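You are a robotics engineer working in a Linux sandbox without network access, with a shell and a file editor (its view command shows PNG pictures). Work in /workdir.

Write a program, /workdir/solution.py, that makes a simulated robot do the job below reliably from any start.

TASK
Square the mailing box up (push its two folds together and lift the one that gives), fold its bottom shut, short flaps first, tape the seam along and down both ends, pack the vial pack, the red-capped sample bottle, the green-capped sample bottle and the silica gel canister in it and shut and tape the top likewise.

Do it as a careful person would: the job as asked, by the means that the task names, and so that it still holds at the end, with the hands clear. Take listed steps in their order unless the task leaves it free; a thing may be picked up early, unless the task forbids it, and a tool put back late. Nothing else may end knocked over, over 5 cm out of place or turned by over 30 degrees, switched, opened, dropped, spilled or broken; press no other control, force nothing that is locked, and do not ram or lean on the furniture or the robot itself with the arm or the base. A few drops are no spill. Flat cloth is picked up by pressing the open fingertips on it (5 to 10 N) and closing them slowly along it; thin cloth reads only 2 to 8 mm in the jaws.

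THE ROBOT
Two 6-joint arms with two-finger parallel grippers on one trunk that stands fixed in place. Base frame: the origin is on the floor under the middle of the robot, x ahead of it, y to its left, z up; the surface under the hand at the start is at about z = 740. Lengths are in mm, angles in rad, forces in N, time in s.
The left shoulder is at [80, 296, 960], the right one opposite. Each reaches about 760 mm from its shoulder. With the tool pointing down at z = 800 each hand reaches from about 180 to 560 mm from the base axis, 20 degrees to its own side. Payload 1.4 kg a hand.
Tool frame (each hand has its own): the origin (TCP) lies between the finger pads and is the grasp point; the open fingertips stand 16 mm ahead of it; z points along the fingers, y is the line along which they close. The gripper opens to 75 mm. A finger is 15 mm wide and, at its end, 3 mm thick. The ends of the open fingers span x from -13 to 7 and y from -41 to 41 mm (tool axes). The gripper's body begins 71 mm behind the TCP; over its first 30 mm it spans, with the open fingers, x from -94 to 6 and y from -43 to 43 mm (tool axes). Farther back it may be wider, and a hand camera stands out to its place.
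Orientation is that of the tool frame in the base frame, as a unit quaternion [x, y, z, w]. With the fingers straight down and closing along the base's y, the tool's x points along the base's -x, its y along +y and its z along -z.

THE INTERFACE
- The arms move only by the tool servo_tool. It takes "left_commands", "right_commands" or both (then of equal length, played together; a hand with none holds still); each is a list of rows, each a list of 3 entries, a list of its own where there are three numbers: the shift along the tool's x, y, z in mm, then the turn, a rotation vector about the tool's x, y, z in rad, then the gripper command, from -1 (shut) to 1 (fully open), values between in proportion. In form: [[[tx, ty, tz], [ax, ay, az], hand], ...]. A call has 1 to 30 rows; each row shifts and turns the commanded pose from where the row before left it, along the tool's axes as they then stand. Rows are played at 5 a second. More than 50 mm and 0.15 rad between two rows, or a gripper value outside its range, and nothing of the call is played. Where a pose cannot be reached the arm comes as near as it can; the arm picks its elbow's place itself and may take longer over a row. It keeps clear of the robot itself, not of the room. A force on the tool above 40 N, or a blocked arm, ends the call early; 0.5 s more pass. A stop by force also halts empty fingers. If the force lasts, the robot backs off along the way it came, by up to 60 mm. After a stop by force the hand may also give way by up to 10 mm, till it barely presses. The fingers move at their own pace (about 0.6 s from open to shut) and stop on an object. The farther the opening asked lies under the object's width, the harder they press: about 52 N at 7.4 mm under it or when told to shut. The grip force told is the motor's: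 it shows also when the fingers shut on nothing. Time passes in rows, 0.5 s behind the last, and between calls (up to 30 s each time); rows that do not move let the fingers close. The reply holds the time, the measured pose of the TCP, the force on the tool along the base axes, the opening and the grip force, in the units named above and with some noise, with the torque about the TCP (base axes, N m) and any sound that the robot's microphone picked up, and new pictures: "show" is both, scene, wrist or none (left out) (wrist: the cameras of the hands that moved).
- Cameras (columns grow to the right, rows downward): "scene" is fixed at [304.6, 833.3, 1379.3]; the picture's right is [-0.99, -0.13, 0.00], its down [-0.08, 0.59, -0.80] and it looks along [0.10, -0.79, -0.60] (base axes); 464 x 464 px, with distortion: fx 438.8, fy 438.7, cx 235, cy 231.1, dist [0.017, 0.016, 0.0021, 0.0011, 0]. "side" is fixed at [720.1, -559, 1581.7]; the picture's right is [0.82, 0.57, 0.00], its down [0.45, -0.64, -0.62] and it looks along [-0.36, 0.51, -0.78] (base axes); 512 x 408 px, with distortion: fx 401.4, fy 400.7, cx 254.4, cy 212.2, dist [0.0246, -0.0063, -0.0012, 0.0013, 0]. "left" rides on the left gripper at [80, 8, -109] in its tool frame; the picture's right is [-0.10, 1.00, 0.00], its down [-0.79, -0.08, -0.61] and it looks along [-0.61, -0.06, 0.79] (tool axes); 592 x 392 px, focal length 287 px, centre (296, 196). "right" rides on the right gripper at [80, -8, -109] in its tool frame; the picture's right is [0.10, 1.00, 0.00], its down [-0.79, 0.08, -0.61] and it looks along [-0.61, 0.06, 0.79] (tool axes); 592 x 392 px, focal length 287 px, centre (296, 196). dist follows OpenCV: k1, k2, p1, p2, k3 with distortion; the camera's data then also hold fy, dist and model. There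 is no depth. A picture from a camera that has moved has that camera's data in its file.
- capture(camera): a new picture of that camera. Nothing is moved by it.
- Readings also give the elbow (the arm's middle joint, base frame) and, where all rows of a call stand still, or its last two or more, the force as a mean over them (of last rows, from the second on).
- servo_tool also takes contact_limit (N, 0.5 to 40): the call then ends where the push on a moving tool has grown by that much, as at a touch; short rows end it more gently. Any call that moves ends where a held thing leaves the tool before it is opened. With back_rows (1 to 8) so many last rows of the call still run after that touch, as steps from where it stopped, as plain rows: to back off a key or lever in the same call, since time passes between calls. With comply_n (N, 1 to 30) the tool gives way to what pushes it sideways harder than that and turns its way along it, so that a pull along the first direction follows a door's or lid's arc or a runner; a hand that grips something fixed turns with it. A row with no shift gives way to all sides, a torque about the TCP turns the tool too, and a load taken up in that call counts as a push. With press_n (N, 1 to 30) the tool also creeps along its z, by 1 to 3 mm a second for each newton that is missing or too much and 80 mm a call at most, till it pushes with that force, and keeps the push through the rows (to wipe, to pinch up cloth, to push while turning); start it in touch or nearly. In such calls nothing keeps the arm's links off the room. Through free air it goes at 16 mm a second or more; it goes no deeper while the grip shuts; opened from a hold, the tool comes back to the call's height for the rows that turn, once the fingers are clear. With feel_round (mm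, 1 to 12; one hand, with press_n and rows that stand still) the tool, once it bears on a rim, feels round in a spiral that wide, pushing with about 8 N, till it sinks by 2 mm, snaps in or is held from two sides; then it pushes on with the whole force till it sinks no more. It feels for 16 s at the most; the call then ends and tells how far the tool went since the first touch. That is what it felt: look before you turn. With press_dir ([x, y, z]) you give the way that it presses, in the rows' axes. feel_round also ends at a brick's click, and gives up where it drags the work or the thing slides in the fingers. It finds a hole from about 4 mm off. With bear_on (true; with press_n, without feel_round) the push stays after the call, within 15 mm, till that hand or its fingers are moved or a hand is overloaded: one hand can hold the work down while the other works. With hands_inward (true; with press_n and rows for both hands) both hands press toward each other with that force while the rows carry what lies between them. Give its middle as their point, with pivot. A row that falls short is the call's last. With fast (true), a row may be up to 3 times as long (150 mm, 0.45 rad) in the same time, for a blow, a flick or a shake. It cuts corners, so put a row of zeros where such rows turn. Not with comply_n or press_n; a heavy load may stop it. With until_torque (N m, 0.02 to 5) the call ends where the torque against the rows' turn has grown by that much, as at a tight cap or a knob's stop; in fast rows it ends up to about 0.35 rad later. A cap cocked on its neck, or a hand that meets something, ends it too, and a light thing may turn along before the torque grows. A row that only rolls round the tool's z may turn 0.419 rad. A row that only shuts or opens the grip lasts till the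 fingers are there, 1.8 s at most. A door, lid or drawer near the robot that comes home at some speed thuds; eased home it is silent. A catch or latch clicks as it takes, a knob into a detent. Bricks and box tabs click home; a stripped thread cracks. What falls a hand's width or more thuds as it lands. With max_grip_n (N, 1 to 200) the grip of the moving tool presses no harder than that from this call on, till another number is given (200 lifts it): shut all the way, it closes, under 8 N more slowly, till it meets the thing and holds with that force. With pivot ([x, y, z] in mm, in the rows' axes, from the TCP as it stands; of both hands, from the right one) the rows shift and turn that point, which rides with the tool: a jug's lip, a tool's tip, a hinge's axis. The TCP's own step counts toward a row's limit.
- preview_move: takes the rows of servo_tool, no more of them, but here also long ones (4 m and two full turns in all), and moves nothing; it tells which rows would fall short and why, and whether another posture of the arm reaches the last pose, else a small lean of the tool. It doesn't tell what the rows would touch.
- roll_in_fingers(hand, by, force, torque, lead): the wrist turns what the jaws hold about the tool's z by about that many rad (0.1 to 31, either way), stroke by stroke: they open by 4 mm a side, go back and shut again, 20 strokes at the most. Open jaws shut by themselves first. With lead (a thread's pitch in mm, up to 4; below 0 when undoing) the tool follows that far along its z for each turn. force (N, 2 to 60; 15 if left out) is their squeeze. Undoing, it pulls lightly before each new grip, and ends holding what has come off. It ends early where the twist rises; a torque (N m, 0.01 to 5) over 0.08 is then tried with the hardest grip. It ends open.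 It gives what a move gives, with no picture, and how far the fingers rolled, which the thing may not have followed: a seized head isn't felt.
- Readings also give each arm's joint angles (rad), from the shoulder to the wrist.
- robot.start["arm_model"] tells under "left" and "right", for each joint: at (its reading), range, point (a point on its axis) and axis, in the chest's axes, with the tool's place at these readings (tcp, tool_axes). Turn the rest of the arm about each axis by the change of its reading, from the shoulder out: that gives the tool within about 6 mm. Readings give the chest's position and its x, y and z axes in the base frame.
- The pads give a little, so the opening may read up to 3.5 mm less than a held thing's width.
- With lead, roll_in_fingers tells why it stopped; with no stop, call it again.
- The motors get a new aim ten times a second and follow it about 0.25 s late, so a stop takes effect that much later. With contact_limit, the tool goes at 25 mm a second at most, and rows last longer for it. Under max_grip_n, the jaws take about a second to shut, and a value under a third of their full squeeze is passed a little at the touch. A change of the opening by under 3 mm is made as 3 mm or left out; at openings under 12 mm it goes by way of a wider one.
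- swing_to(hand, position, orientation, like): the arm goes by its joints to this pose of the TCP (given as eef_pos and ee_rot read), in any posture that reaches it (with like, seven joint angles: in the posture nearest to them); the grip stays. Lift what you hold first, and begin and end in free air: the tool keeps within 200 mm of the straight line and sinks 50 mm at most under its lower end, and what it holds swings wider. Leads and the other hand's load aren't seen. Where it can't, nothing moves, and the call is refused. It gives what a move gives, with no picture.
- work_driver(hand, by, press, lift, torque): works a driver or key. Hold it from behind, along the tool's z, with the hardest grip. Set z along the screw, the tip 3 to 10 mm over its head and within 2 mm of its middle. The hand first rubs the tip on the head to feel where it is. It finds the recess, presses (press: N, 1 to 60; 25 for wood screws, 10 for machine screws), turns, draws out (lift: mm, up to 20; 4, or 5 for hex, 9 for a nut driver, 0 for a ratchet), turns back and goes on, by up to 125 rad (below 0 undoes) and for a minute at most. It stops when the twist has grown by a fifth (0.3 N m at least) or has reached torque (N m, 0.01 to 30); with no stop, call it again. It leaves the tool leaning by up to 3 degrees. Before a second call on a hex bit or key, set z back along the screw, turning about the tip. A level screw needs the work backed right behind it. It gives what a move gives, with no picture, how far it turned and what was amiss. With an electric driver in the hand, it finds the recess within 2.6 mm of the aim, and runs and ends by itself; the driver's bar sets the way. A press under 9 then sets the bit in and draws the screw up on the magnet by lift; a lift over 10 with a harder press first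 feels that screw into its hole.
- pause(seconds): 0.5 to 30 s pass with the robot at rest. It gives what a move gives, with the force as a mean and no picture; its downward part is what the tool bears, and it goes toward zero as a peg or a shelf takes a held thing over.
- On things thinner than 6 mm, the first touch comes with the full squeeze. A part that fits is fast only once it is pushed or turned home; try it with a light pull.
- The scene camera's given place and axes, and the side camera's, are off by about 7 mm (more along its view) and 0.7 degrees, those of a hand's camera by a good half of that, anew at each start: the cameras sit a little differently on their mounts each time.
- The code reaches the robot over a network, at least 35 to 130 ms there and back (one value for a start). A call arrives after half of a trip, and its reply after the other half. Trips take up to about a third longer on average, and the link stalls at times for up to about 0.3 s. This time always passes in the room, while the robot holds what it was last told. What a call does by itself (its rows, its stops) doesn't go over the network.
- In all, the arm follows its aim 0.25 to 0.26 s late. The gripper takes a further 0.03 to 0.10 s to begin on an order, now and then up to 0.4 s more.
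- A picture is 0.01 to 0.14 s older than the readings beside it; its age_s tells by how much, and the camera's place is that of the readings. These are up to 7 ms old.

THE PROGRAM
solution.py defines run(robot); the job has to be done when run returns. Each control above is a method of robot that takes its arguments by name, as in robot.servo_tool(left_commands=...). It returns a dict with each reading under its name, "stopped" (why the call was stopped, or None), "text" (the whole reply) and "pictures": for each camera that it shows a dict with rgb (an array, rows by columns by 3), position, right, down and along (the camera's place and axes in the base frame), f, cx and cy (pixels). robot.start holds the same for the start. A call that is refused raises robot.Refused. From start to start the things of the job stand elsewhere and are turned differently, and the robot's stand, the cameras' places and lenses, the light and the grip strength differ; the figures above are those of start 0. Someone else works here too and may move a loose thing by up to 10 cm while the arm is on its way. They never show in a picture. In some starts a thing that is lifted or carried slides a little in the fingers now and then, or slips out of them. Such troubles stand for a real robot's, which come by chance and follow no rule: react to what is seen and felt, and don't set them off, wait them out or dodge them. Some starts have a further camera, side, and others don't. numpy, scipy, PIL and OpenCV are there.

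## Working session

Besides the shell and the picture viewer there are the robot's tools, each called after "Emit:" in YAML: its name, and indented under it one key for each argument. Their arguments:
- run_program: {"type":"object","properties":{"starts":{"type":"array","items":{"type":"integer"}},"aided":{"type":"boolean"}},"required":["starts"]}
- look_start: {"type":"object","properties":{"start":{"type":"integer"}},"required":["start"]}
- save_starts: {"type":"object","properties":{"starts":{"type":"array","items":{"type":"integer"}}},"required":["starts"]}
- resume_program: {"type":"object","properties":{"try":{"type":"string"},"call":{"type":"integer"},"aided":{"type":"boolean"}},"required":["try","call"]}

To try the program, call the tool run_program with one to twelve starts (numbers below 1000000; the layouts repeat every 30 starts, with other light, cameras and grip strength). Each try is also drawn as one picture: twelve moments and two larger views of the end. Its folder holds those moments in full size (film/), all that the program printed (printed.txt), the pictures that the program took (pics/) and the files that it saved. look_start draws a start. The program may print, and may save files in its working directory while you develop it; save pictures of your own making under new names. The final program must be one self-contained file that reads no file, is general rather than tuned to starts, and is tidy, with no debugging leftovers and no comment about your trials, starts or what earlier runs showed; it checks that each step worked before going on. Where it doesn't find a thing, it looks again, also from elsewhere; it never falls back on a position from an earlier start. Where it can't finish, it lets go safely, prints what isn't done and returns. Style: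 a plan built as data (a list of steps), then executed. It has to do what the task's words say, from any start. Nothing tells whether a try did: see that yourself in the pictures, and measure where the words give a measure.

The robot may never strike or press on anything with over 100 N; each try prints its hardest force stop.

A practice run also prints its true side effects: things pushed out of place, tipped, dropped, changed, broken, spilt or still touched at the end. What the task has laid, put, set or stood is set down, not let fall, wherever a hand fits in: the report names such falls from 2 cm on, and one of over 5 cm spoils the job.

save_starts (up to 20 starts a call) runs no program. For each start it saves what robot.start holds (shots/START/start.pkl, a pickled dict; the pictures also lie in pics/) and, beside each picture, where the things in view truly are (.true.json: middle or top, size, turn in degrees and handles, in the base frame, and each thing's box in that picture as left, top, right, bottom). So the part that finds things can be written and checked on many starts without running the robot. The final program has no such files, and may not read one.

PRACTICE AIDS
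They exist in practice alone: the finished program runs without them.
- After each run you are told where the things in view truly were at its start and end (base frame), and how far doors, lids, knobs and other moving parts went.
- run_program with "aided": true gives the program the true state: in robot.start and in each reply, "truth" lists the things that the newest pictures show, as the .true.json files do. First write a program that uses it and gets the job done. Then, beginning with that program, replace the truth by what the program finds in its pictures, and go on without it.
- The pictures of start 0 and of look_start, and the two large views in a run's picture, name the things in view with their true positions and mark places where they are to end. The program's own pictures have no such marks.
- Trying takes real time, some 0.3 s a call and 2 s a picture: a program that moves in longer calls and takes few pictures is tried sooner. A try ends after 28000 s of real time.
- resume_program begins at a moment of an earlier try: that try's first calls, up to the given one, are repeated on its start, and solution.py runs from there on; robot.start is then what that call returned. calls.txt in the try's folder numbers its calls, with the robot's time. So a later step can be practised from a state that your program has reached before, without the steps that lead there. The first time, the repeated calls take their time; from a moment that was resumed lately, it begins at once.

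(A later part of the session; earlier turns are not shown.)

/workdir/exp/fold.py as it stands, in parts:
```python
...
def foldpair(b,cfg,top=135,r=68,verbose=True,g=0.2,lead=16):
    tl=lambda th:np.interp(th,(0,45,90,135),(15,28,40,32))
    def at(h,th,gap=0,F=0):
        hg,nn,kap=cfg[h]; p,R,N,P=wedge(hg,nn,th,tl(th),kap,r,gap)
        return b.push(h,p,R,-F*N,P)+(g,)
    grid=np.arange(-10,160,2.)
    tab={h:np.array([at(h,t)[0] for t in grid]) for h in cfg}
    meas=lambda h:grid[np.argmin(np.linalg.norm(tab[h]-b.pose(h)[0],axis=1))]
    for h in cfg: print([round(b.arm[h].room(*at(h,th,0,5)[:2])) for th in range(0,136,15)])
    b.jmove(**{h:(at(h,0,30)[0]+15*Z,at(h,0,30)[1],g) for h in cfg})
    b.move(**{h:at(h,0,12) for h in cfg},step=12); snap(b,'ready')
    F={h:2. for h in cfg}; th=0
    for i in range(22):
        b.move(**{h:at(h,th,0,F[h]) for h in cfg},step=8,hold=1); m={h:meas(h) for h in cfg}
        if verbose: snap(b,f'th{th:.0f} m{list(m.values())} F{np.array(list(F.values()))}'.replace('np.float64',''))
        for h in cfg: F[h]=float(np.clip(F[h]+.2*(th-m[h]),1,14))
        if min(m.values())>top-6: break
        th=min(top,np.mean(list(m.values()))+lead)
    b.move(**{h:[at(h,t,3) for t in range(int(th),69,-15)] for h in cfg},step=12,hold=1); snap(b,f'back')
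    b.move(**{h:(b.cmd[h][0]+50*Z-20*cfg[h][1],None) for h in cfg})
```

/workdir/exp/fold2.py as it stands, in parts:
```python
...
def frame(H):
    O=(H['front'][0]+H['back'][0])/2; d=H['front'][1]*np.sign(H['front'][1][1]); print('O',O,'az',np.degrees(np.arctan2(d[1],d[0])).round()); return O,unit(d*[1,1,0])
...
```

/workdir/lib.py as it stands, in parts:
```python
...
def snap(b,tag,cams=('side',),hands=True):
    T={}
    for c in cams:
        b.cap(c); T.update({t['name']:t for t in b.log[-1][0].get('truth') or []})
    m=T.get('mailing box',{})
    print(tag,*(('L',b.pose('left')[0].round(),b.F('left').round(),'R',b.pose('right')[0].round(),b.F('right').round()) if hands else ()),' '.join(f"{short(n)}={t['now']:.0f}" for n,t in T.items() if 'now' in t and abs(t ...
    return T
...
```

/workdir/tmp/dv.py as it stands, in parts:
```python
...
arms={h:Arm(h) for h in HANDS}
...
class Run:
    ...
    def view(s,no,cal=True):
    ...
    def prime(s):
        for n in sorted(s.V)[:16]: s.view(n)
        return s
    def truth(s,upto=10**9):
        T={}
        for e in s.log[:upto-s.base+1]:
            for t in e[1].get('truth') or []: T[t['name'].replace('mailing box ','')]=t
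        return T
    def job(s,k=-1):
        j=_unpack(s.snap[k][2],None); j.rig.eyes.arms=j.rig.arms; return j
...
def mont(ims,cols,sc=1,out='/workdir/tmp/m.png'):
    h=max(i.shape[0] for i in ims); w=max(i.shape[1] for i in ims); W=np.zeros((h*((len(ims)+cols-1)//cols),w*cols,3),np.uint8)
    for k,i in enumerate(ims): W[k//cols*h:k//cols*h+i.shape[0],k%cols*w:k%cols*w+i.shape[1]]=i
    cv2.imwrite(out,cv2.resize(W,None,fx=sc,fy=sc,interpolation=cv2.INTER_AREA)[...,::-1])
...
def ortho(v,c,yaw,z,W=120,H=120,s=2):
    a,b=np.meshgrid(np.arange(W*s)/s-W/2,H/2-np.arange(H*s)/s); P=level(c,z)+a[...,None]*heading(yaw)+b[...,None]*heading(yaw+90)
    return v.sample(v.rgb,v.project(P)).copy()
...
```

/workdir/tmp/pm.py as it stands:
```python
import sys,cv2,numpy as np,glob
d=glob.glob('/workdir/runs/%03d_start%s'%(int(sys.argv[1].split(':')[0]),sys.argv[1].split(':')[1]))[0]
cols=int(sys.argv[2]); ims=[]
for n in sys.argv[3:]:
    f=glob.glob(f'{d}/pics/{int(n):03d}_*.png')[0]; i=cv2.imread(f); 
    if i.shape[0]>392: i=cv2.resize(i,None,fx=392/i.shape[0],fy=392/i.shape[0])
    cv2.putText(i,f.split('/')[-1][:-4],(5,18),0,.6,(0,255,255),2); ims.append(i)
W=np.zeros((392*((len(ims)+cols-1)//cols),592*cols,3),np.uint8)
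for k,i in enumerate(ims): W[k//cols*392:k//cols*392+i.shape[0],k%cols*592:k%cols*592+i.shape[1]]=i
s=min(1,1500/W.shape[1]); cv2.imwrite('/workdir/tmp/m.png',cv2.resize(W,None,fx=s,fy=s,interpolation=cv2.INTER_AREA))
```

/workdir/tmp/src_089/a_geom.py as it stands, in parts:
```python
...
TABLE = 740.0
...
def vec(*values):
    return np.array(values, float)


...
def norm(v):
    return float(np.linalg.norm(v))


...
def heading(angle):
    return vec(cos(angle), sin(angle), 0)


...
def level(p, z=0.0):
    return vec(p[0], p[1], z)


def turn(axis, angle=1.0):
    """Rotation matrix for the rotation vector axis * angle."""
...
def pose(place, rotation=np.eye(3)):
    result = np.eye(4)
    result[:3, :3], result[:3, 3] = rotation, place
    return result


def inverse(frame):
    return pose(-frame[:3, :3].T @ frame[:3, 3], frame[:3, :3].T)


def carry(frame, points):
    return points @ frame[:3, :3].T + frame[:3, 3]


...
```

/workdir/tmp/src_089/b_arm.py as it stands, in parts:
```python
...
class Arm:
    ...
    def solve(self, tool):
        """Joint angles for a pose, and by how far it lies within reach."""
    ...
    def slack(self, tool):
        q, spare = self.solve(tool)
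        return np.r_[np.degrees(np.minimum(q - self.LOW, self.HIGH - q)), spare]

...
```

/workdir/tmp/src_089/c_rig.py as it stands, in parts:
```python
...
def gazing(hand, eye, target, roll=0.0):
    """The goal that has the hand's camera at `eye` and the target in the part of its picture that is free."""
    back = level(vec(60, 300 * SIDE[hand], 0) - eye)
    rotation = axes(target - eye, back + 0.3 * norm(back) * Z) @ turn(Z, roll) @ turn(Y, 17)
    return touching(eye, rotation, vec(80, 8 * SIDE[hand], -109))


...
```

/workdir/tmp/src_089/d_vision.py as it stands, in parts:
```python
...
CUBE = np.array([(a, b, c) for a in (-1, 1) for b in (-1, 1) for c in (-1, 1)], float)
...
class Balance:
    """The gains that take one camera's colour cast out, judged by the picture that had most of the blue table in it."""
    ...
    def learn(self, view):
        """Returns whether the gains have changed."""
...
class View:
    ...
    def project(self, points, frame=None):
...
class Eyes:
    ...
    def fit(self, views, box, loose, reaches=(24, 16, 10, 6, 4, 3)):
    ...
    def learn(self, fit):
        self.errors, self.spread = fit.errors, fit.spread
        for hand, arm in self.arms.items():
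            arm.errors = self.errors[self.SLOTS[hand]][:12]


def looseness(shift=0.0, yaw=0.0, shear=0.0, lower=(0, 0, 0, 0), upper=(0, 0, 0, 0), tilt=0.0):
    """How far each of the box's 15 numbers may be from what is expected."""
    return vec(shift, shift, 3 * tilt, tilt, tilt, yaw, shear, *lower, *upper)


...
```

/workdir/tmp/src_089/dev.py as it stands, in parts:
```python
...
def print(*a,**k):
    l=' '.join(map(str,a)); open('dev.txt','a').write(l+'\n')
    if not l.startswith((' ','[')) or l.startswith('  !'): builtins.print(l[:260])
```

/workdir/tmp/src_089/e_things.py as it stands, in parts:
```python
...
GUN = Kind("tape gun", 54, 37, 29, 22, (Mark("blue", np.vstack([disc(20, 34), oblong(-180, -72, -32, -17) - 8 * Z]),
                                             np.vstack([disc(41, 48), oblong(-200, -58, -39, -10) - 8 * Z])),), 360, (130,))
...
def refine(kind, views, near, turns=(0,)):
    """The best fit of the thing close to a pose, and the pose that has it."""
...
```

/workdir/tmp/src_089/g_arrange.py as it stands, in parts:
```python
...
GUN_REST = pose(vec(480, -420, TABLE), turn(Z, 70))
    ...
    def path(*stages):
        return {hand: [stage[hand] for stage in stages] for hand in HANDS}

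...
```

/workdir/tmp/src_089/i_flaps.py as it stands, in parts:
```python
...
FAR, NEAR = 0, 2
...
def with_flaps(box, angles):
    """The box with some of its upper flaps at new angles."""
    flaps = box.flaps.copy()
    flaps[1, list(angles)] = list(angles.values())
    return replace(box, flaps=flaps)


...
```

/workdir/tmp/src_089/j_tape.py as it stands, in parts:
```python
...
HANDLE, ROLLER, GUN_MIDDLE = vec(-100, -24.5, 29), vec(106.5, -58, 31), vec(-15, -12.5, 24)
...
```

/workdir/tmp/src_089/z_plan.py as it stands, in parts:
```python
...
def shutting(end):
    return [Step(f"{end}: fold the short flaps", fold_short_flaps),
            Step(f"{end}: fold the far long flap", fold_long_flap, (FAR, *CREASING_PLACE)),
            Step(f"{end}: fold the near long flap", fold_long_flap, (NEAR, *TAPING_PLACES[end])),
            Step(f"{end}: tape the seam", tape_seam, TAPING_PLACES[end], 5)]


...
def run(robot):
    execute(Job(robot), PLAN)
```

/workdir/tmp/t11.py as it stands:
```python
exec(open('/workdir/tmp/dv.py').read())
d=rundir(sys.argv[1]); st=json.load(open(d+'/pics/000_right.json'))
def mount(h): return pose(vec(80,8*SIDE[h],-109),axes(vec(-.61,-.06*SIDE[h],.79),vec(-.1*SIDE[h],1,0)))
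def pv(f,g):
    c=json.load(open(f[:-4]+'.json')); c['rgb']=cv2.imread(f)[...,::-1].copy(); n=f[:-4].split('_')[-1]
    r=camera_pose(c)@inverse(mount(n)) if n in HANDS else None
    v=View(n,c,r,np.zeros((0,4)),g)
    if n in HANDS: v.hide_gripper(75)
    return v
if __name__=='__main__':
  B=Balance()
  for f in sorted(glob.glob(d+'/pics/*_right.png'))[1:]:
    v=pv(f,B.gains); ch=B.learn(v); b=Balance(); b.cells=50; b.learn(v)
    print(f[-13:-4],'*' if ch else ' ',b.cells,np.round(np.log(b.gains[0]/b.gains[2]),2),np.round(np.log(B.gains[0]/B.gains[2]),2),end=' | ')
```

View /workdir/tmp/m.png

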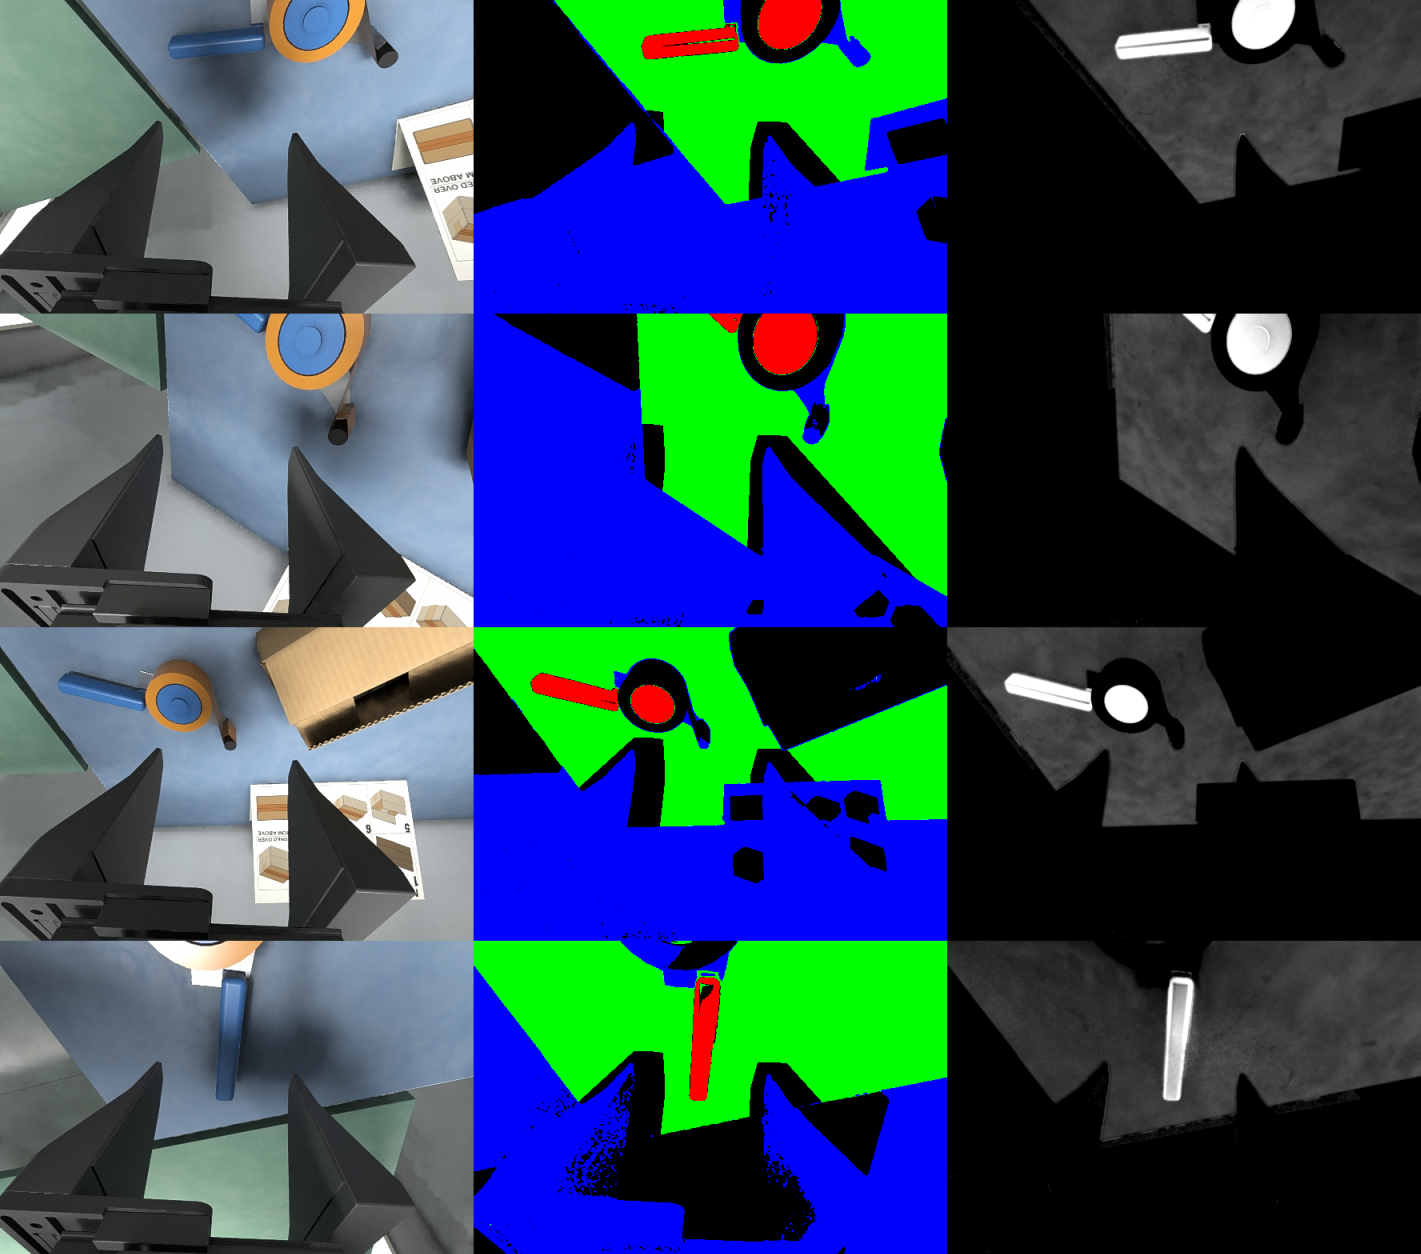

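```bash
cd /workdir && cat > tmp/t12.py <<'E'
import sys; sys.argv=['x','90:157']; __name__='x'
exec(open('/workdir/tmp/t11.py').read())
B=Balance(); B.learn(pv(d+'/pics/127_right.png',B.gains)); print(B.gains)
ims=[]
for n in (538,540,542,544,546,548,550,515):
    v=pv(d+f'/pics/{n}_right.png',B.gains)
    print(n,v.frame[:3,3],v.frame[:3,2],np.degrees(arms['right'].solve(v.reading)[0]).round(), refine(GUN,[v],pose(vec(462,-417,740),turn(Z,70)),np.arange(-15,16,5))[0])
    ims+=[ortho(v,vec(470,-450,0),-90,794,400,400,1)]
for n in (235,241,252,298,515,520): ims.append(cv2.resize(cv2.imread(d+f'/pics/{n}_right.png')[...,::-1],(400,265)))
mont(ims,4,.9)
E
python3 tmp/t12.py
```

```text
[1.1 1.  1. ]
538 [ 291.3 -569.6 1093.7] [ 0.7 -0.4 -0.6] [-58.  49.  35.  88.  32.  14.] 0.0
540 [ 347.9 -455.2 1103.4] [ 0.7 -0.3 -0.7] [-28.  40.  41.  87.   1.   3.] 0.7157487116776524
542 [ 410.5 -351.7 1092.6] [ 0.7 -0.3 -0.7] [ -0.  48.  36.  88. -29.  -8.] 0.0
544 [ 272.  -326.7 1150.5] [ 0.7 -0.  -0.7] [-7. 12. 72. 86.  3.  2.] 0.7608538664157717
546 [ 324.8 -477.2 1080.4] [ 0.8 -0.4 -0.5] [-44.  28.  69.  64.  28.  18.] 0.0
548 [ 351.2 -379.9 1111.6] [ 0.7 -0.1 -0.7] [-15.  34.  51.  87.   2.   3.] 0.8459197125834677
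550 [ 390.1 -269.8 1098.8] [ 0.7 -0.1 -0.7] [ 13.  42.  46.  86. -28.  -6.] 0.0
515 [ 497.6 -442.4 1007.8] [-0.2 -0.6 -0.8] [-33.  51.  50.  80.   1.  79.] 0.5521416745282175
```

View /workdir/tmp/m.png

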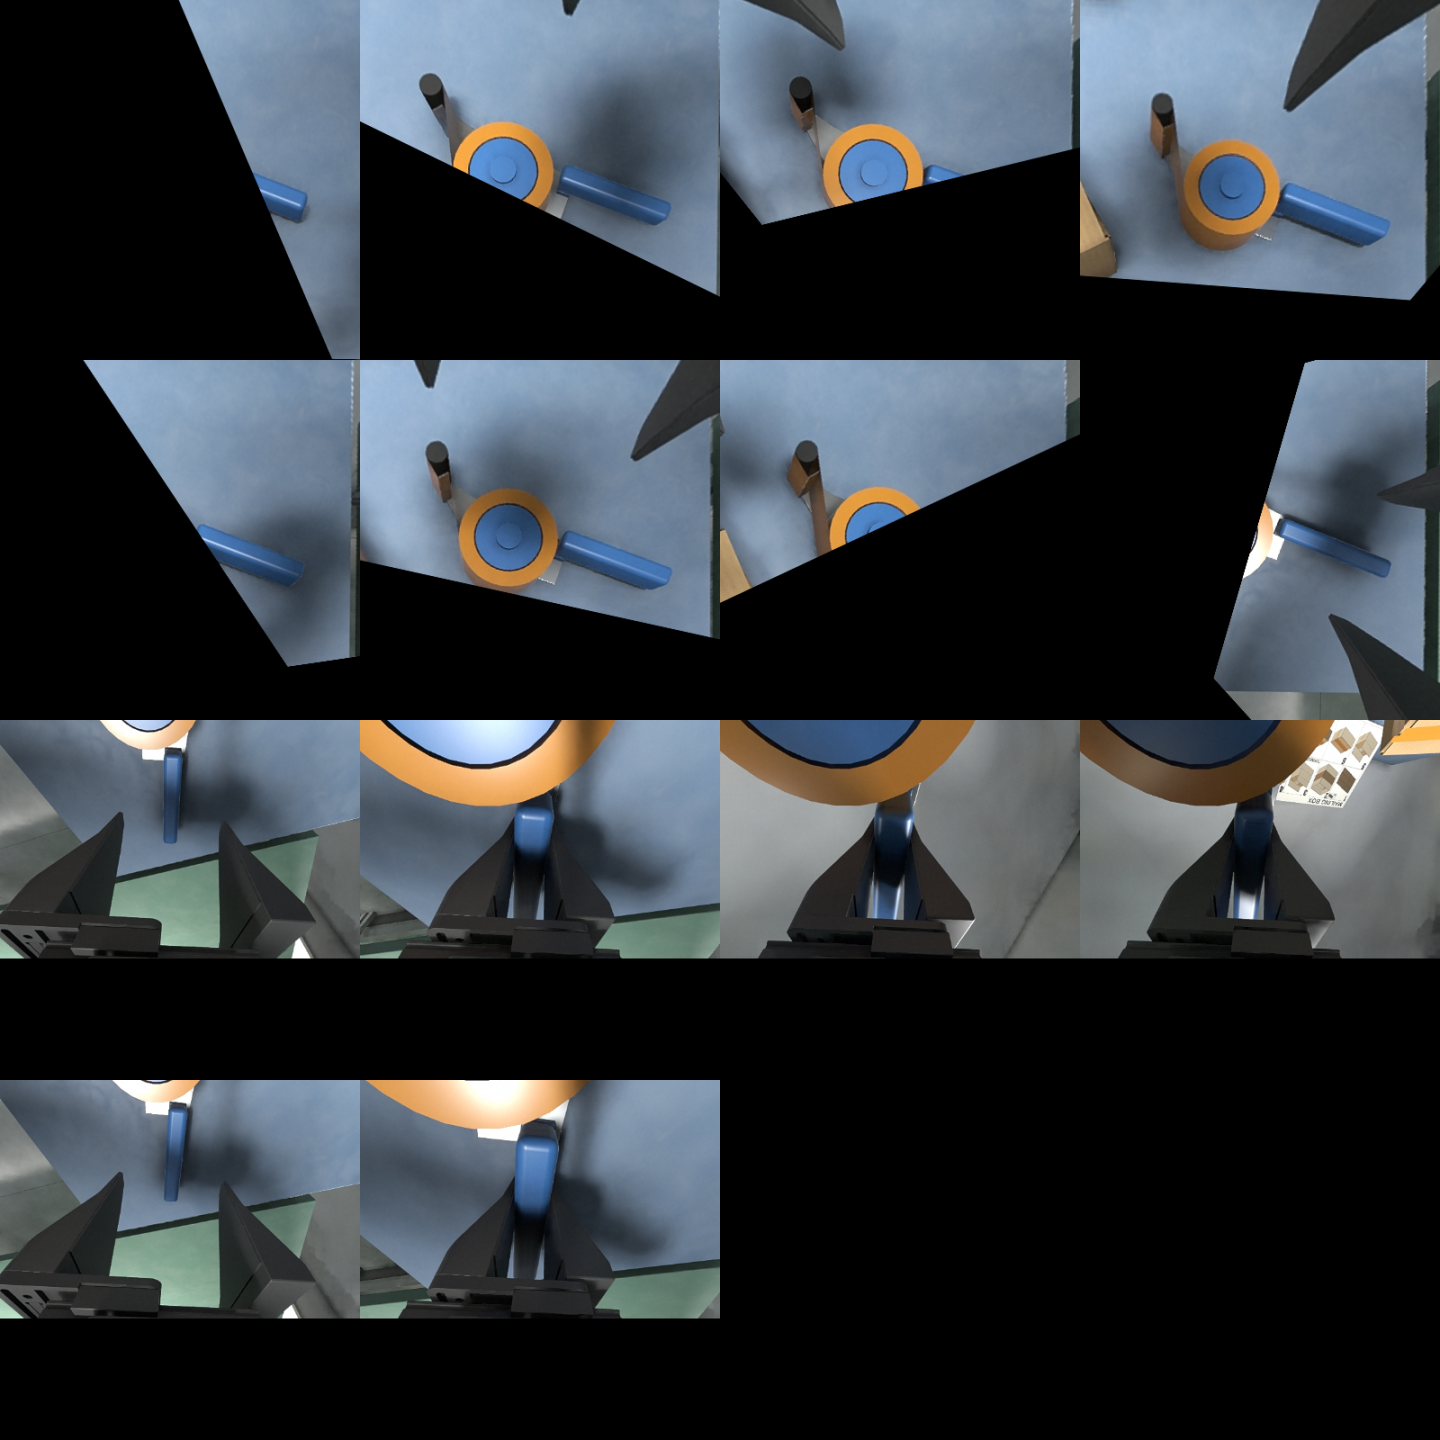

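```bash
cd /workdir && cat tmp/t10.py | head -30; cat > tmp/t13.py <<'E'
exec(open('/workdir/tmp/dv.py').read())
from multiprocessing import Pool
def truegun(t):
    G=turn(Z,t['yaw']); return pose(level(vec(*t['centre'])+G@vec(35,7.5,0),TABLE),G)
def one(d):
    r=d.split('/')[-1]; R=Run(f"{int(r[:3])}:{r.split('start')[1]}").prime(); out=[]
    for no,(n,name,rd_,w,_,_) in R.V.items():
        if name!='right' or w<60 or not 880<rd_[2,3]<925 or rd_[1,3]>-330: continue
        t=R.truth(no).get('blue tape gun')
        if not t or t.get('tilt',0)>20: continue
        P=truegun(t); v=R.view(no); rel=inverse(P)@v.frame
        if norm((inverse(P)@rd_)[:2,3]-HANDLE[:2])>60: continue
        o=[]
        for dx in (-12,0,12):
            f,p=refine(GUN,[v],P@pose(dx*X),np.arange(-15,16,5)); o.append((round(f,2),round((inverse(P)@p)[0,3]),round((inverse(P)@p)[1,3])))
        out.append(f"{r} {no} {'T' if rel[0,2]<0 else 'm'} {o}")
    return out
if __name__=='__main__':
    with Pool(8) as p:
        for o in p.map(one,sorted(glob.glob('/workdir/runs/08[45]_*'))): print('\n'.join(x for x in o if ' T ' in x))
E
nproc; time python3 tmp/t13.py 2>&1 | sed 's/np.float64//g' | cut -c1-110
```

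```text
exec(open('/workdir/tmp/dv.py').read())
from multiprocessing import Pool
import re
def one(d):
    r=os.path.basename(d).replace('_start',':'); R=Run(r).prime(); t=open(d+'/dev.txt').read(); D=[]; W=[]
    for n,h,f in re.findall(r'\[(\d+) t\d+\] look (\d+) ([-\d.]+)',t):
        n=int(n); v=R.view(n); T=R.truth(n); tool=v.reading[:3,3]
        ks=[(k,T[k.name if k is not GUN else 'blue tape gun']) for k in ((GUN,) if h=='130' else ITEMS) if k is GUN or k.name in T]
        k,tt=min(ks,key=lambda x:norm(level(vec(*x[1]['centre'])-tool)))
        c=vec(*tt['centre'])+(turn(Z,tt['yaw'])@vec(35,7.5,0) if k is GUN else 0); p=pose(level(c,TABLE),turn(Z,tt.get('yaw',0)))
        g=max(refine(k,[v],p@pose(NONE,turn(Z,a)),np.arange(-15,16,5))[0] for a in ((0,180) if k is VIALS else (0,))); D.append((g-float(f),g,k.name[0],n))
    for n,w in re.findall(r'\[(\d+) t\d+\] lane \S+ seam \S+ \S+ roller \S+ (\d+)',t):
        v=R.view(int(n)); R.nobal=1; B=R.bal; R.bal={}; u=R.view(int(n)); R.bal=B; R.nobal=0
        W.append((int(w),int(v.tape().sum()/100),int(u.tape().sum()/100)))
    return f"{r} g{np.log(R.bal['left'].gains[0]/R.bal['left'].gains[2]):.2f} worst d{min(D)[0]:.2f}{min(D)[2:]} low {min(x[1] for x in D):.2f} {W}"
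ds=[d for r in sys.argv[1:] for d in sorted(glob.glob(f'/workdir/runs/{r}*'))]
def safe(d):
    try: return one(d)
    except Exception as e: return d[-12:]+repr(e)
with Pool(2) as p:
    for x in p.imap(safe,ds): print(x,flush=True)
2
084_start103 250 T [((0.56), 2, -1), ((0.57), 12, -1), ((0.56), 12, -1)]
084_start103 540 T [((0.55), 2, 1), ((0.55), 2, 0), ((0.53), 9, 1)]
084_start105 205 T [((0.56), 4, 3), ((0.56), 9, 5), ((0.56), 8, 4)]
084_start105 470 T [((0.57), 1, 2), ((0.57), 1, 2), ((0.57), 1, 2)]
084_start106 190 T [((0.57), -2, 4), ((0.57), -2, 5), ((0.56), -2, 5)]
084_start106 461 T [((0.56), -4, 5), ((0.56), -3, 5), ((0.56), -4, 5)]
084_start107 215 T [((0.57), 8, 3), ((0.57), 7, 4), ((0.57), 7, 4)]
084_start107 488 T [((0.56), 2, 5), ((0.56), 3, 5), ((0.56), 2, 5)]
084_start108 211 T [((0.56), 4, -4), ((0.57), 4, -5), ((0.56), 4, -4)]
084_start108 483 T [((0.55), 4, -4), ((0.55), 1, -4), ((0.56), 6, -4)]
084_start109 205 T [((0.56), 7, -1), ((0.56), 7, -1), ((0.56), 7, -1)]
084_start109 286 T [((0.55), 0, -2), ((0.56), 7, -2), ((0.56), 7, -2)]
084_start109 576 T [((0.56), -1, -3), ((0.56), 5, -2), ((0.57), 4, -2)]
084_start110 211 T [((0.57), -1, 2), ((0.57), -1, 1), ((0.57), -1, 2)]
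084_start110 482 T [((0.57), 6, 3), ((0.56), 0, 2), ((0.56), -1, 4)]
084_start112 187 T [((0.57), 1, -2), ((0.57), 1, 0), ((0.57), 1, -3)]
084_start112 455 T [((0.57), 2, -2), ((0.57), 2, -2), ((0.57), 3, -2)]
084_start113 237 T [((0.57), 5, -5), ((0.57), 6, -6), ((0.57), 5, -5)]
084_start113 505 T [((0.57), 6, -5), ((0.57), 6, -5), ((0.57), 8, -6)]
084_start114 178 T [((0.57), 8, -5), ((0.57), 8, -6), ((0.57), 8, -4)]
084_start114 453 T [((0.57), 9, -6), ((0.57), 11, -6), ((0.57), 9, -6)]
084_start116 218 T [((0.55), -9, -1), ((0.56), 6, 3), ((0.56), 6, 3)]
084_start116 479 T [((0.56), 6, 2), ((0.56), 6, 2), ((0.55), -2, 2)]
084_start116 567 T [((0.54), 6, 1), ((0.55), 6, 2), ((0.54), 5, 1)]
084_start116 614 T [((0.54), 6, 2), ((0.53), 0, 3), ((0.53), 2, 2)]
084_start97 207 T [((0.53), 3, -2), ((0.53), 3, -2), ((0.53), 3, -2)]
084_start97 462 T [((0.55), 2, -4), ((0.56), 10, -4), ((0.55), 2, -3)]
085_start120 204 T [((0.55), 5, -6), ((0.56), 6, -5), ((0.56), 6, -6)]
085_start120 470 T [((0.57), 2, -6), ((0.57), 2, -5), ((0.57), 2, -5)]
085_start122 200 T [((0.56), 2, -9), ((0.56), 2, -9), ((0.56), 2, -9)]
085_start122 464 T [((0.57), 1, -8), ((0.57), 1, -9), ((0.56), 8, -9)]
085_start123 209 T [((0.55), 6, -3), ((0.56), 14, -3), ((0.56), 14, -3)]
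085_start123 272 T [((0.55), 4, -2), ((0.57), 14, -3), ((0.57), 14, -3)]
085_start123 539 T [((0.56), 7, -3), ((0.56), 6, -3), ((0.56), 6, -4)]
085_start125 201 T [((0.56), 4, -5), ((0.57), 6, -6), ((0.56), 6, -6)]

085_start130 207 T [((0.56), 6, -4), ((0.56), 10, -3), ((0.56), 5, -4)]
085_start130 483 T [((0.56), 4, -4), ((0.56), 4, -4), ((0.57), 12, -3)]
085_start134 210 T [((0.54), -4, 1), ((0.54), -5, 1), ((0.54), 1, 2)]
085_start134 476 T [((0.55), -4, 1), ((0.56), 3, 1), ((0.56), 3, 1)]
085_start137 206 T [((0.57), 2, 4), ((0.57), 2, 4), ((0.56), 1, 6)]
085_start137 503 T [((0.57), -3, 4), ((0.57), 1, 4), ((0.57), 2, 5)]
085_start141 234 T [((0.56), 1, -6), ((0.56), 1, -6), ((0.56), 1, -7)]
085_start141 499 T [((0.56), -1, -6), ((0.57), 6, -7), ((0.57), 6, -8)]
085_start145 188 T [((0.56), 0, -4), ((0.57), 5, -3), ((0.57), 1, -4)]
085_start145 461 T [((0.57), -3, -3), ((0.57), 2, -2), ((0.57), -2, -3)]
085_start146 216 T [((0.53), 4, 1), ((0.53), 4, 2), ((0.53), 4, 1)]
085_start146 478 T [((0.53), 4, 1), ((0.55), 9, 1), ((0.55), 9, 1)]
085_start149 207 T [((0.55), 6, -2), ((0.56), 12, -2), ((0.55), 6, -2)]
085_start149 469 T [((0.57), 4, -4), ((0.57), 5, -4), ((0.57), 5, -4)]
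real	0m53.482s
user	1m22.106s
sys	0m6.579s
```

```bash
cd /workdir && cat > tmp/t14.py <<'E'
exec(open('/workdir/tmp/dv.py').read())
A=arms['right']
for D in (200,260,320,380,440,500,560,620):
    o=[]
    for side in (0,1):
        near=level(A.base,TABLE)+D*heading(-20)
        ok=[far for far in range(100,431,10) if A.slack(gazing('right',level(A.base,1120)+heading(-20+24*side)*far,near).tool).min()>2]
        o.append((ok[:1],ok[-1:],int(np.clip(D-130+60*side,190,420))))
    print(D,o)
E
python3 tmp/t14.py; ls runs/090_start152/pics | grep png | tail -n 26 | tr '\n' ' '
```

```text
200 [([100], [130], 190), ([100], [100], 190)]
260 [([100], [180], 190), ([100], [160], 190)]
320 [([100], [210], 190), ([100], [190], 250)]
380 [([100], [240], 250), ([100], [220], 310)]
440 [([100], [270], 310), ([100], [250], 370)]
500 [([100], [290], 370), ([100], [270], 420)]
560 [([100], [310], 420), ([100], [300], 420)]
620 [([100], [330], 420), ([100], [320], 420)]
529_side.png 536_side.png 537_scene.png 544_side.png 545_scene.png 548_right.png 553_right.png 563_right.png 565_left.png 607_right.png 617_left.png 618_side.png 619_right.png 626_scene.png 627_side.png 628_right.png 631_right.png 637_right.png 647_right.png 649_left.png 690_right.png 700_left.png 701_side.png 702_right.png 705_right.png 720_right.png 
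```

View /workdir/runs/090_start152/film.png

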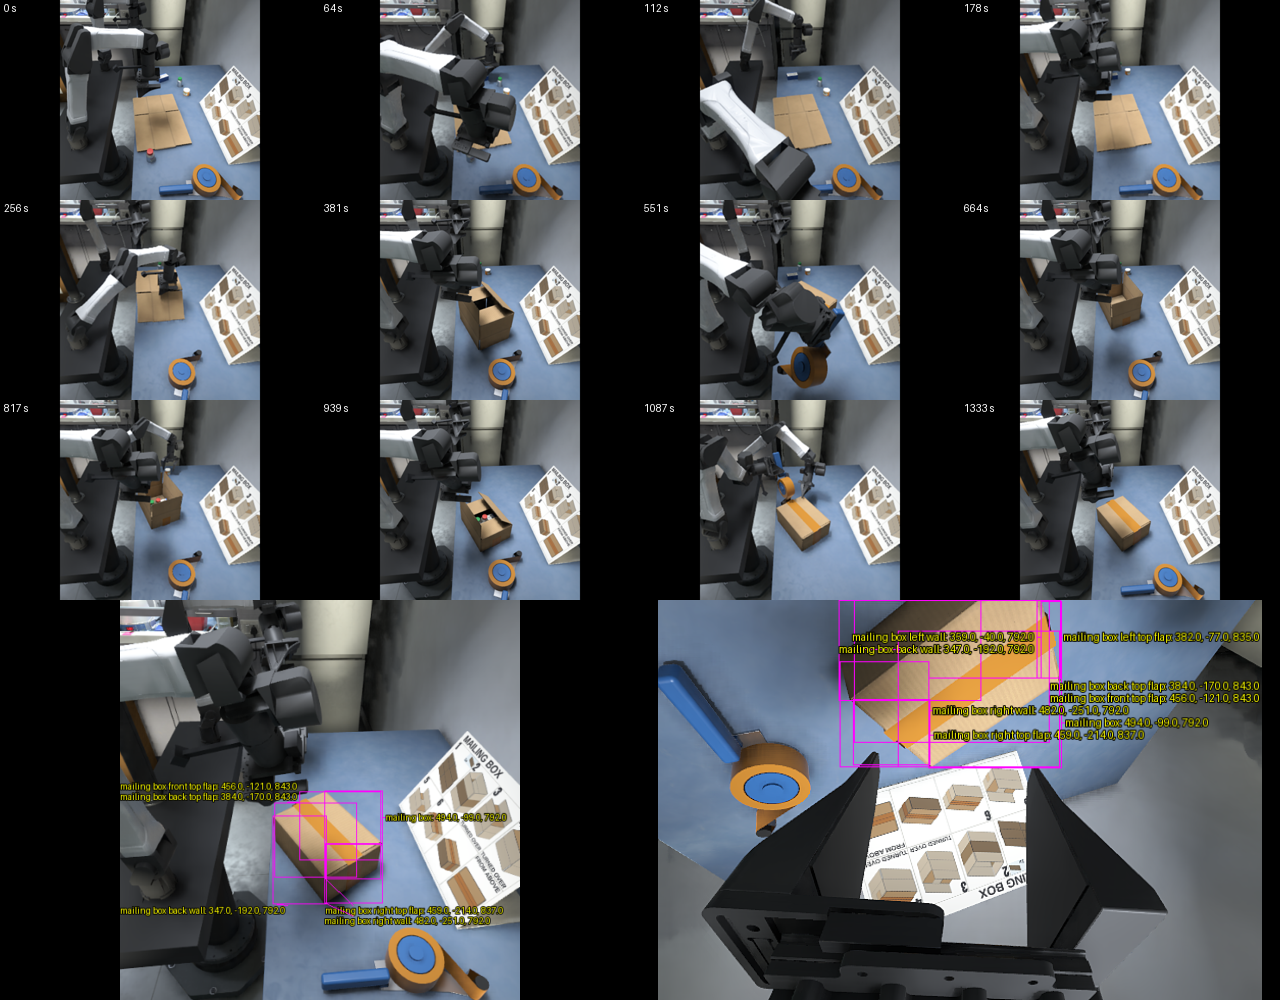

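```bash
cd /workdir && python3 tmp/pm.py 90:152 3 617 618 619 626 627 628 700 701 702
```

```text
(no output)
```

View /workdir/tmp/m.png

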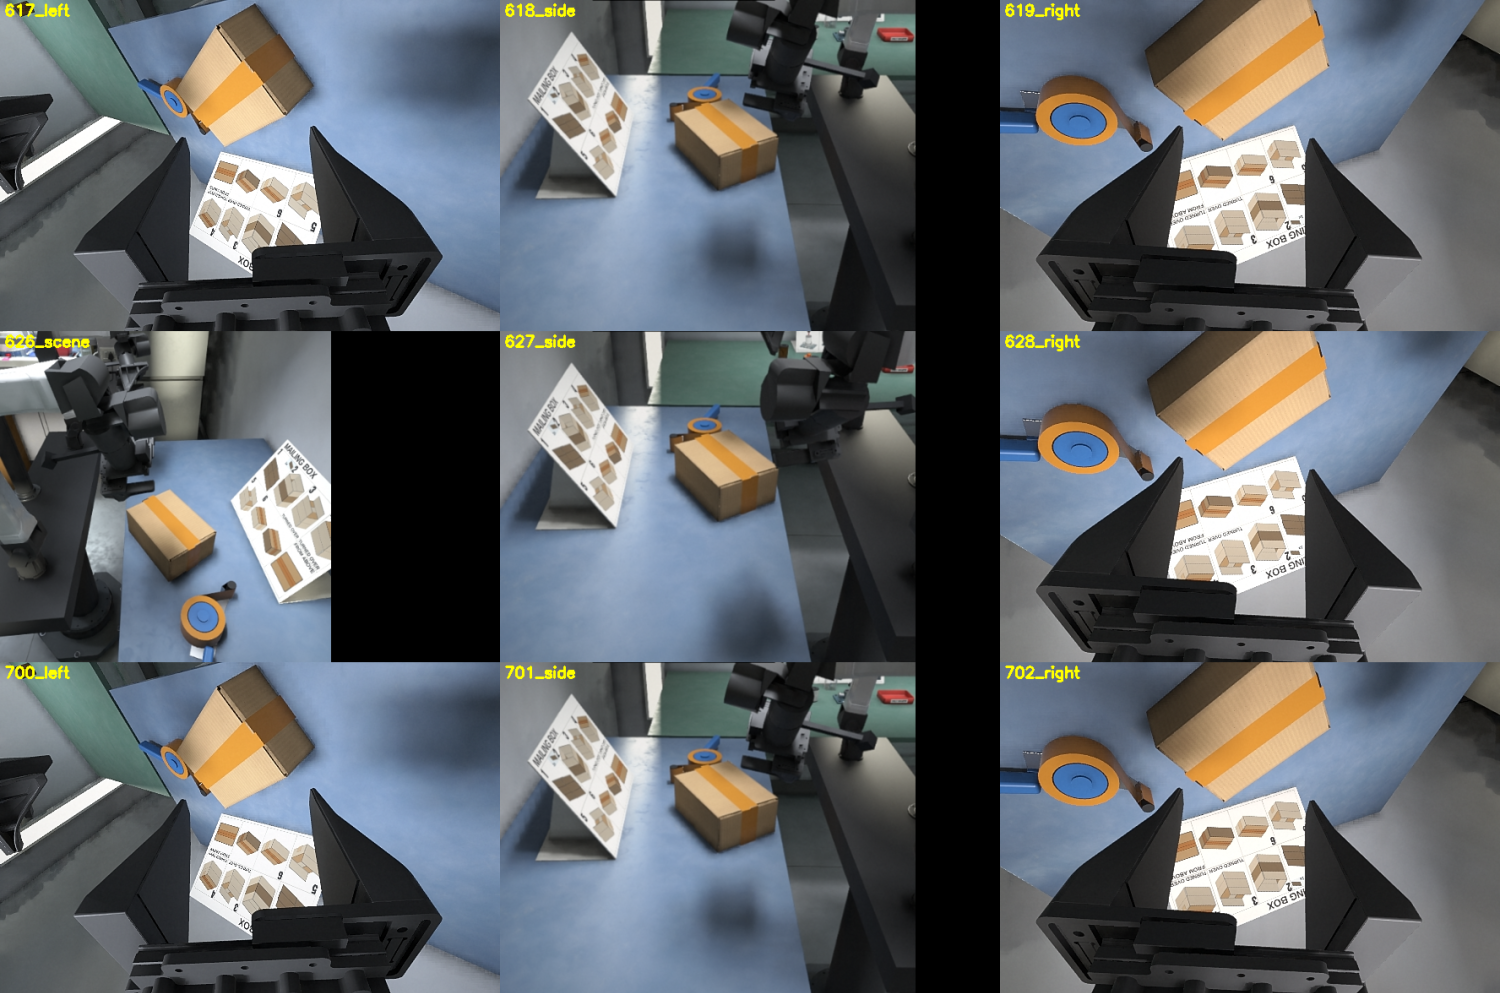

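```bash
cd /workdir && cat > tmp/t15.py <<'E'
exec(open('/workdir/tmp/dv.py').read())
from multiprocessing import Pool
def hide(v,ball):
    px=v.project(ball[:3]+ball[3]*np.vstack([CUBE/3**.5,np.eye(3),-np.eye(3),*[np.roll([[a,b,0] for a in(-1,1) for b in (-1,1)],k,1)/2**.5 for k in range(3)]]))
    cv2.fillConvexPoly(v.free,cv2.convexHull(px.astype(np.int32)),0)
def one(d):
    R=Run(os.path.basename(d).replace('_start',':')).prime(); out=[]
    for k,(n,name,_,_) in enumerate(R.snap[:-1]):
        if 'tape the seam' not in name or 'tape the seam' in (R.snap[k+1][1] or ''): continue
        end=R.snap[k+1][0]; J=R.job(k+1); nos=[x for x in R.V if end-6<x<=end]
        loose=looseness(15,8,5,upper=(8,0,8,0)); o=''
        for h in (0,1):
            vs=[R.view(x) for x in nos]
            if h:
                for v in vs: hide(v,np.r_[carry(GUN_REST,30*Z),66])
            o+=' | '
            for m in range(1,len(vs)+1):
                sh=[J.rig.eyes.fit(vs[:m],with_flaps(J.box,{FAR:a,NEAR:b}),loose) for a,b in ((90,90),(50,90),(90,50))]
                o+=f"{vs[m-1].name[:2]} {sh[0].share:.2f}/{max([s.share for s in sh[1:] if s.box.flaps[1,[0,2]].min()<58] or [0]):.2f} "
        out.append(d[-8:]+name[:3]+o)
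    return out
with Pool(2) as p:
    for o in p.imap(one,sorted(glob.glob('/workdir/runs/085_*'))): print('\n'.join(o),flush=True)
E
time python3 tmp/t15.py 2>&1 | cut -c1-130
```

```text
start120bot | le 0.90/0.83 ri 0.83/0.00  | le 0.93/0.85 ri 0.85/0.00 
start120top | le 0.78/0.77 ri 0.86/0.00  | le 0.87/0.85 ri 0.91/0.00 
start122bot | le 0.84/0.82 ri 0.75/0.75  | le 0.86/0.86 ri 0.77/0.75 
start122top | le 0.80/0.83 ri 0.84/0.00  | le 0.88/0.89 ri 0.89/0.00 
start123bot | le 0.84/0.79 ri 0.83/0.00  | le 0.89/0.82 ri 0.86/0.00 
start123top | le 0.78/0.78 si 0.88/0.87 ri 0.93/0.00  | le 0.86/0.88 si 0.93/0.93 ri 0.96/0.00 
start125bot |  | 

start130bot | le 0.80/0.73 ri 0.72/0.67  | le 0.83/0.75 ri 0.72/0.73 
start130top | le 0.82/0.78 ri 0.88/0.00  | le 0.88/0.86 ri 0.93/0.00 
start134bot | le 0.87/0.85 ri 0.79/0.00  | le 0.89/0.85 ri 0.79/0.00 
start134top | le 0.77/0.78 ri 0.85/0.83  | le 0.85/0.88 ri 0.89/0.87 
start137bot | le 0.85/0.80 ri 0.77/0.73  | le 0.89/0.81 ri 0.79/0.00 
start137top | le 0.80/0.78 ri 0.87/0.00  | le 0.87/0.86 ri 0.91/0.00 
start141bot | le 0.92/0.86 ri 0.82/0.79  | le 0.96/0.90 ri 0.84/0.79 
start141top | le 0.80/0.76 ri 0.86/0.00  | le 0.87/0.84 ri 0.90/0.00 
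start145bot | le 0.81/0.75 ri 0.74/0.00  | le 0.84/0.77 ri 0.75/0.00 
start145top | le 0.79/0.77 ri 0.84/0.00  | le 0.87/0.85 ri 0.89/0.00 
start146bot | le 0.88/0.83 ri 0.79/0.74  | le 0.91/0.86 ri 0.80/0.76 
start146top | le 0.79/0.79 sc 0.87/0.84 ri 0.89/0.00  | le 0.87/0.88 sc 0.91/0.88 ri 0.93/0.00 
start149bot | le 0.85/0.84 ri 0.82/0.00  | le 0.88/0.86 ri 0.83/0.78 
start149top | le 0.79/0.78 ri 0.86/0.00  | le 0.87/0.86 ri 0.90/0.00 
real	1m18.141s
user	2m14.112s
sys	0m1.469s
```

```bash
cd /workdir && cat tmp/ed.py && python3 - <<'E'
exec(open('/workdir/tmp/ed.py').read())
import subprocess
print(subprocess.run("grep -n 'def search' -A12 src/f_job.py; grep -n 'def hover' -A24 src/g_arrange.py; ls runs/090_start155/film; cat tmp/ends.py",shell=True,capture_output=True,text=True).stdout)
E
ls runs/090_start155/pics | grep png | sed -n 20,45p | tr '\n' ' '
```

```text
import re
def sub(f,a,b,n=1):
    f='/workdir/src/'+f+'.py'; s=open(f).read(); assert s.count(a)>=1,(f,a); open(f,'w').write(s.replace(a,b) if n==0 else s.replace(a,b,n))
def fn(f,name,new):
    f='/workdir/src/'+f+'.py'; L=open(f).read().split('\n'); a=[i for i,l in enumerate(L) if re.match(r'(def|class) '+name+r'\b',l)][0]
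    b=next((i for i in range(a+1,len(L)) if L[i] and not L[i].startswith(' ')),len(L)-1)
    open(f,'w').write('\n'.join(L[:a]+(new.strip('\n').split('\n')+['',''] if new.strip() else [])+L[b:]))
46:def search(job, views, loose):
47-    """Fits the box as it is expected; failing that, in the other shapes that it may have and in places round about."""
48-    eyes = job.rig.eyes
49-    fit = eyes.fit(views, job.box, loose)
50-    if fit.share < 0.8:
51-        starts = [job.box.changed(np.r_[far * heading(way), 0, 0, 20 * (-1) ** (way // 45) * (far < 60), np.zeros(9)])
52-                  for far in (45, 95) for way in range(0, 360, 45)]
53-        rough = max((eyes.fit(views, start, loose * 1.5, (30, 20, 12, 6)) for start in [*job.shapes, *starts]), key=lambda f: f.share)
54-        fit = max(fit, eyes.fit(views, rough.box, loose, (10, 6, 4, 3)), key=lambda f: f.share)
55-    return fit
56-
57-
58-def look(job, loose, free=HANDS):
71:def hover(job, hand, kind, grasp):
72-    """Brings the open fingers to just above the thing, watching it on the way down. Returns the pose for the grasp."""
73-    rig, grip = job.rig, opening(kind.width + 30)
74-    for _ in range(5):
75-        place = job.things[kind.name]
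76-        hold = inverse(place) @ grasp(place)
77-        rig.travel(**{hand: above(job, hand, place @ hold, 215 if upright(job.box) and kind is not GUN else 170, OPEN)})
78-        for height in kind.looks:
79-            rig.settle(6, **{hand: above(job, hand, place @ hold, height, OPEN if height > 50 else grip)})
80-            expected, (fit, place) = place, refine(kind, [rig.view(hand)], place, np.arange(-15, 16, 5))
81-            tell(f"look {height} {fit:.2f} {gap_between(expected, place)[[0, 1, 5]]}")
82-            if fit < 0.45 or norm(place[:3, 3] - expected[:3, 3]) > 17:
83-                break
84-        else:
85-            job.things[kind.name] = place
86-            rig.settle(**{hand: above(job, hand, place @ hold, 36, grip)})
87-            return place @ hold
88-        rig.move(**{hand: above(job, hand, expected @ hold, 130, OPEN)})
89-        job.things[kind.name] = find(job, kind, [rig.view(hand)], expected[:3, 3])
90-    raise Trouble(f"the {kind.name} does not stay where it was seen")
91-
92-
93-def take(job, hand, kind, grasp, squeeze):
94-    """Shuts the fingers on the thing. `grasp` tells the tool's pose for the thing's place."""
95-    rig, tool = job.rig, hover(job, hand, kind, grasp)
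00_0s.png
01_31s.png
02_84s.png
03_138s.png
04_191s.png
05_277s.png
06_397s.png
07_554s.png
08_730s.png
09_909s.png
10_1070s.png
11_1191s.png
exec(open('/workdir/tmp/dv.py').read())
def face(v,frame,s):
    a,b=np.meshgrid(np.linspace(-85,85,102),np.linspace(0,-101,61)); P=carry(frame,np.stack([np.full_like(a,s*123),a*s,b],-1))
    n=frame[:3,0]*s; c=P.mean((0,1)); q=unit(v.frame[:3,3]-c)@n*v.sees(P[::10,::10].reshape(-1,3)).mean()**3
    im=v.sample(v.rgb,v.project(P)).astype(float); return q,np.clip(im*170/max(np.percentile(im[...,0],70),20),0,255).astype(np.uint8)
def top(v,frame):
    a,b=np.meshgrid(np.linspace(-125,125,102),np.linspace(85,-85,61)); P=carry(frame,np.stack([a,b,2+0*a],-1)); c=P.mean((0,1))
    return unit(v.frame[:3,3]-c)[2]*v.sees(P[::10,::10].reshape(-1,3)).mean()**3,v.sample(v.rgb,v.project(P))
ims=[]
for r in sys.argv[1:]:
    R=Run(r); names=[s[1] for s in R.snap]; row=[]
    for after,until in (('tip it onto its side','stand it on its bottom'),('put the tape gun back',None)):
        if after not in names: row+=[np.zeros((61,102,3),np.uint8)]*3; continue
        k=names.index(after); j=R.job(k); n0=R.snap[k][0]; fr=lid(j.box)
        ns=[n for n in R.V if n0-8<=n<=(n0 if until else 10**9)]; vs=[R.view(n) for n in ns]
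        if not until:
            v=R.view([n for n in R.V if R.V[n][1]=='scene'][0],False); v.frame=j.rig.eyes.camera(v); v.rgb=cv2.imread(sorted(glob.glob(R.d+'/film/*.png'))[-1])[...,::-1].copy(); v.balls=v.balls[:1]*0+vec(0,0,0,1)
            if v.rgb.shape[:2]==v.free.shape: vs.append(v)
        c=[max((face(v,fr,s) for v in vs),key=lambda x:x[0]) for s in (-1,1)]; t=max((top(v,fr) for v in vs),key=lambda x:x[0])
        row+=[c[0][1]*(c[0][0]>.08),t[1],c[1][1]*(c[1][0]>.08)]
    # the bottom's tape seen after the box has been turned over
    if 'top: fold the short flaps' in names:
        a=names.index('pack the vial pack'); b=names.index('top: fold the short flaps'); fr=lid(R.job(b).box); vs=[R.view(n) for n in R.V if R.snap[a][0]-3<=n<=R.snap[b][0]]
        row+=[max((face(v,fr,s) for v in vs),key=lambda x:x[0])[1] for s in (-1,1)]
    im=np.hstack([np.pad(x,((2,2),(2,2),(0,0))) for x in row]).astype(np.uint8).copy(); cv2.putText(im,r,(3,12),0,.4,(0,255,0)); ims.append(im)
mont(ims,1,1.3)

034_right.png 038_left.png 040_left.png 061_right.png 063_right.png 080_left.png 082_left.png 103_left.png 106_left.png 124_side.png 125_right.png 128_right.png 143_right.png 165_side.png 166_right.png 177_side.png 178_left.png 179_right.png 181_scene.png 183_left.png 198_left.png 217_left.png 218_right.png 224_right.png 233_left.png 240_side.png 
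```

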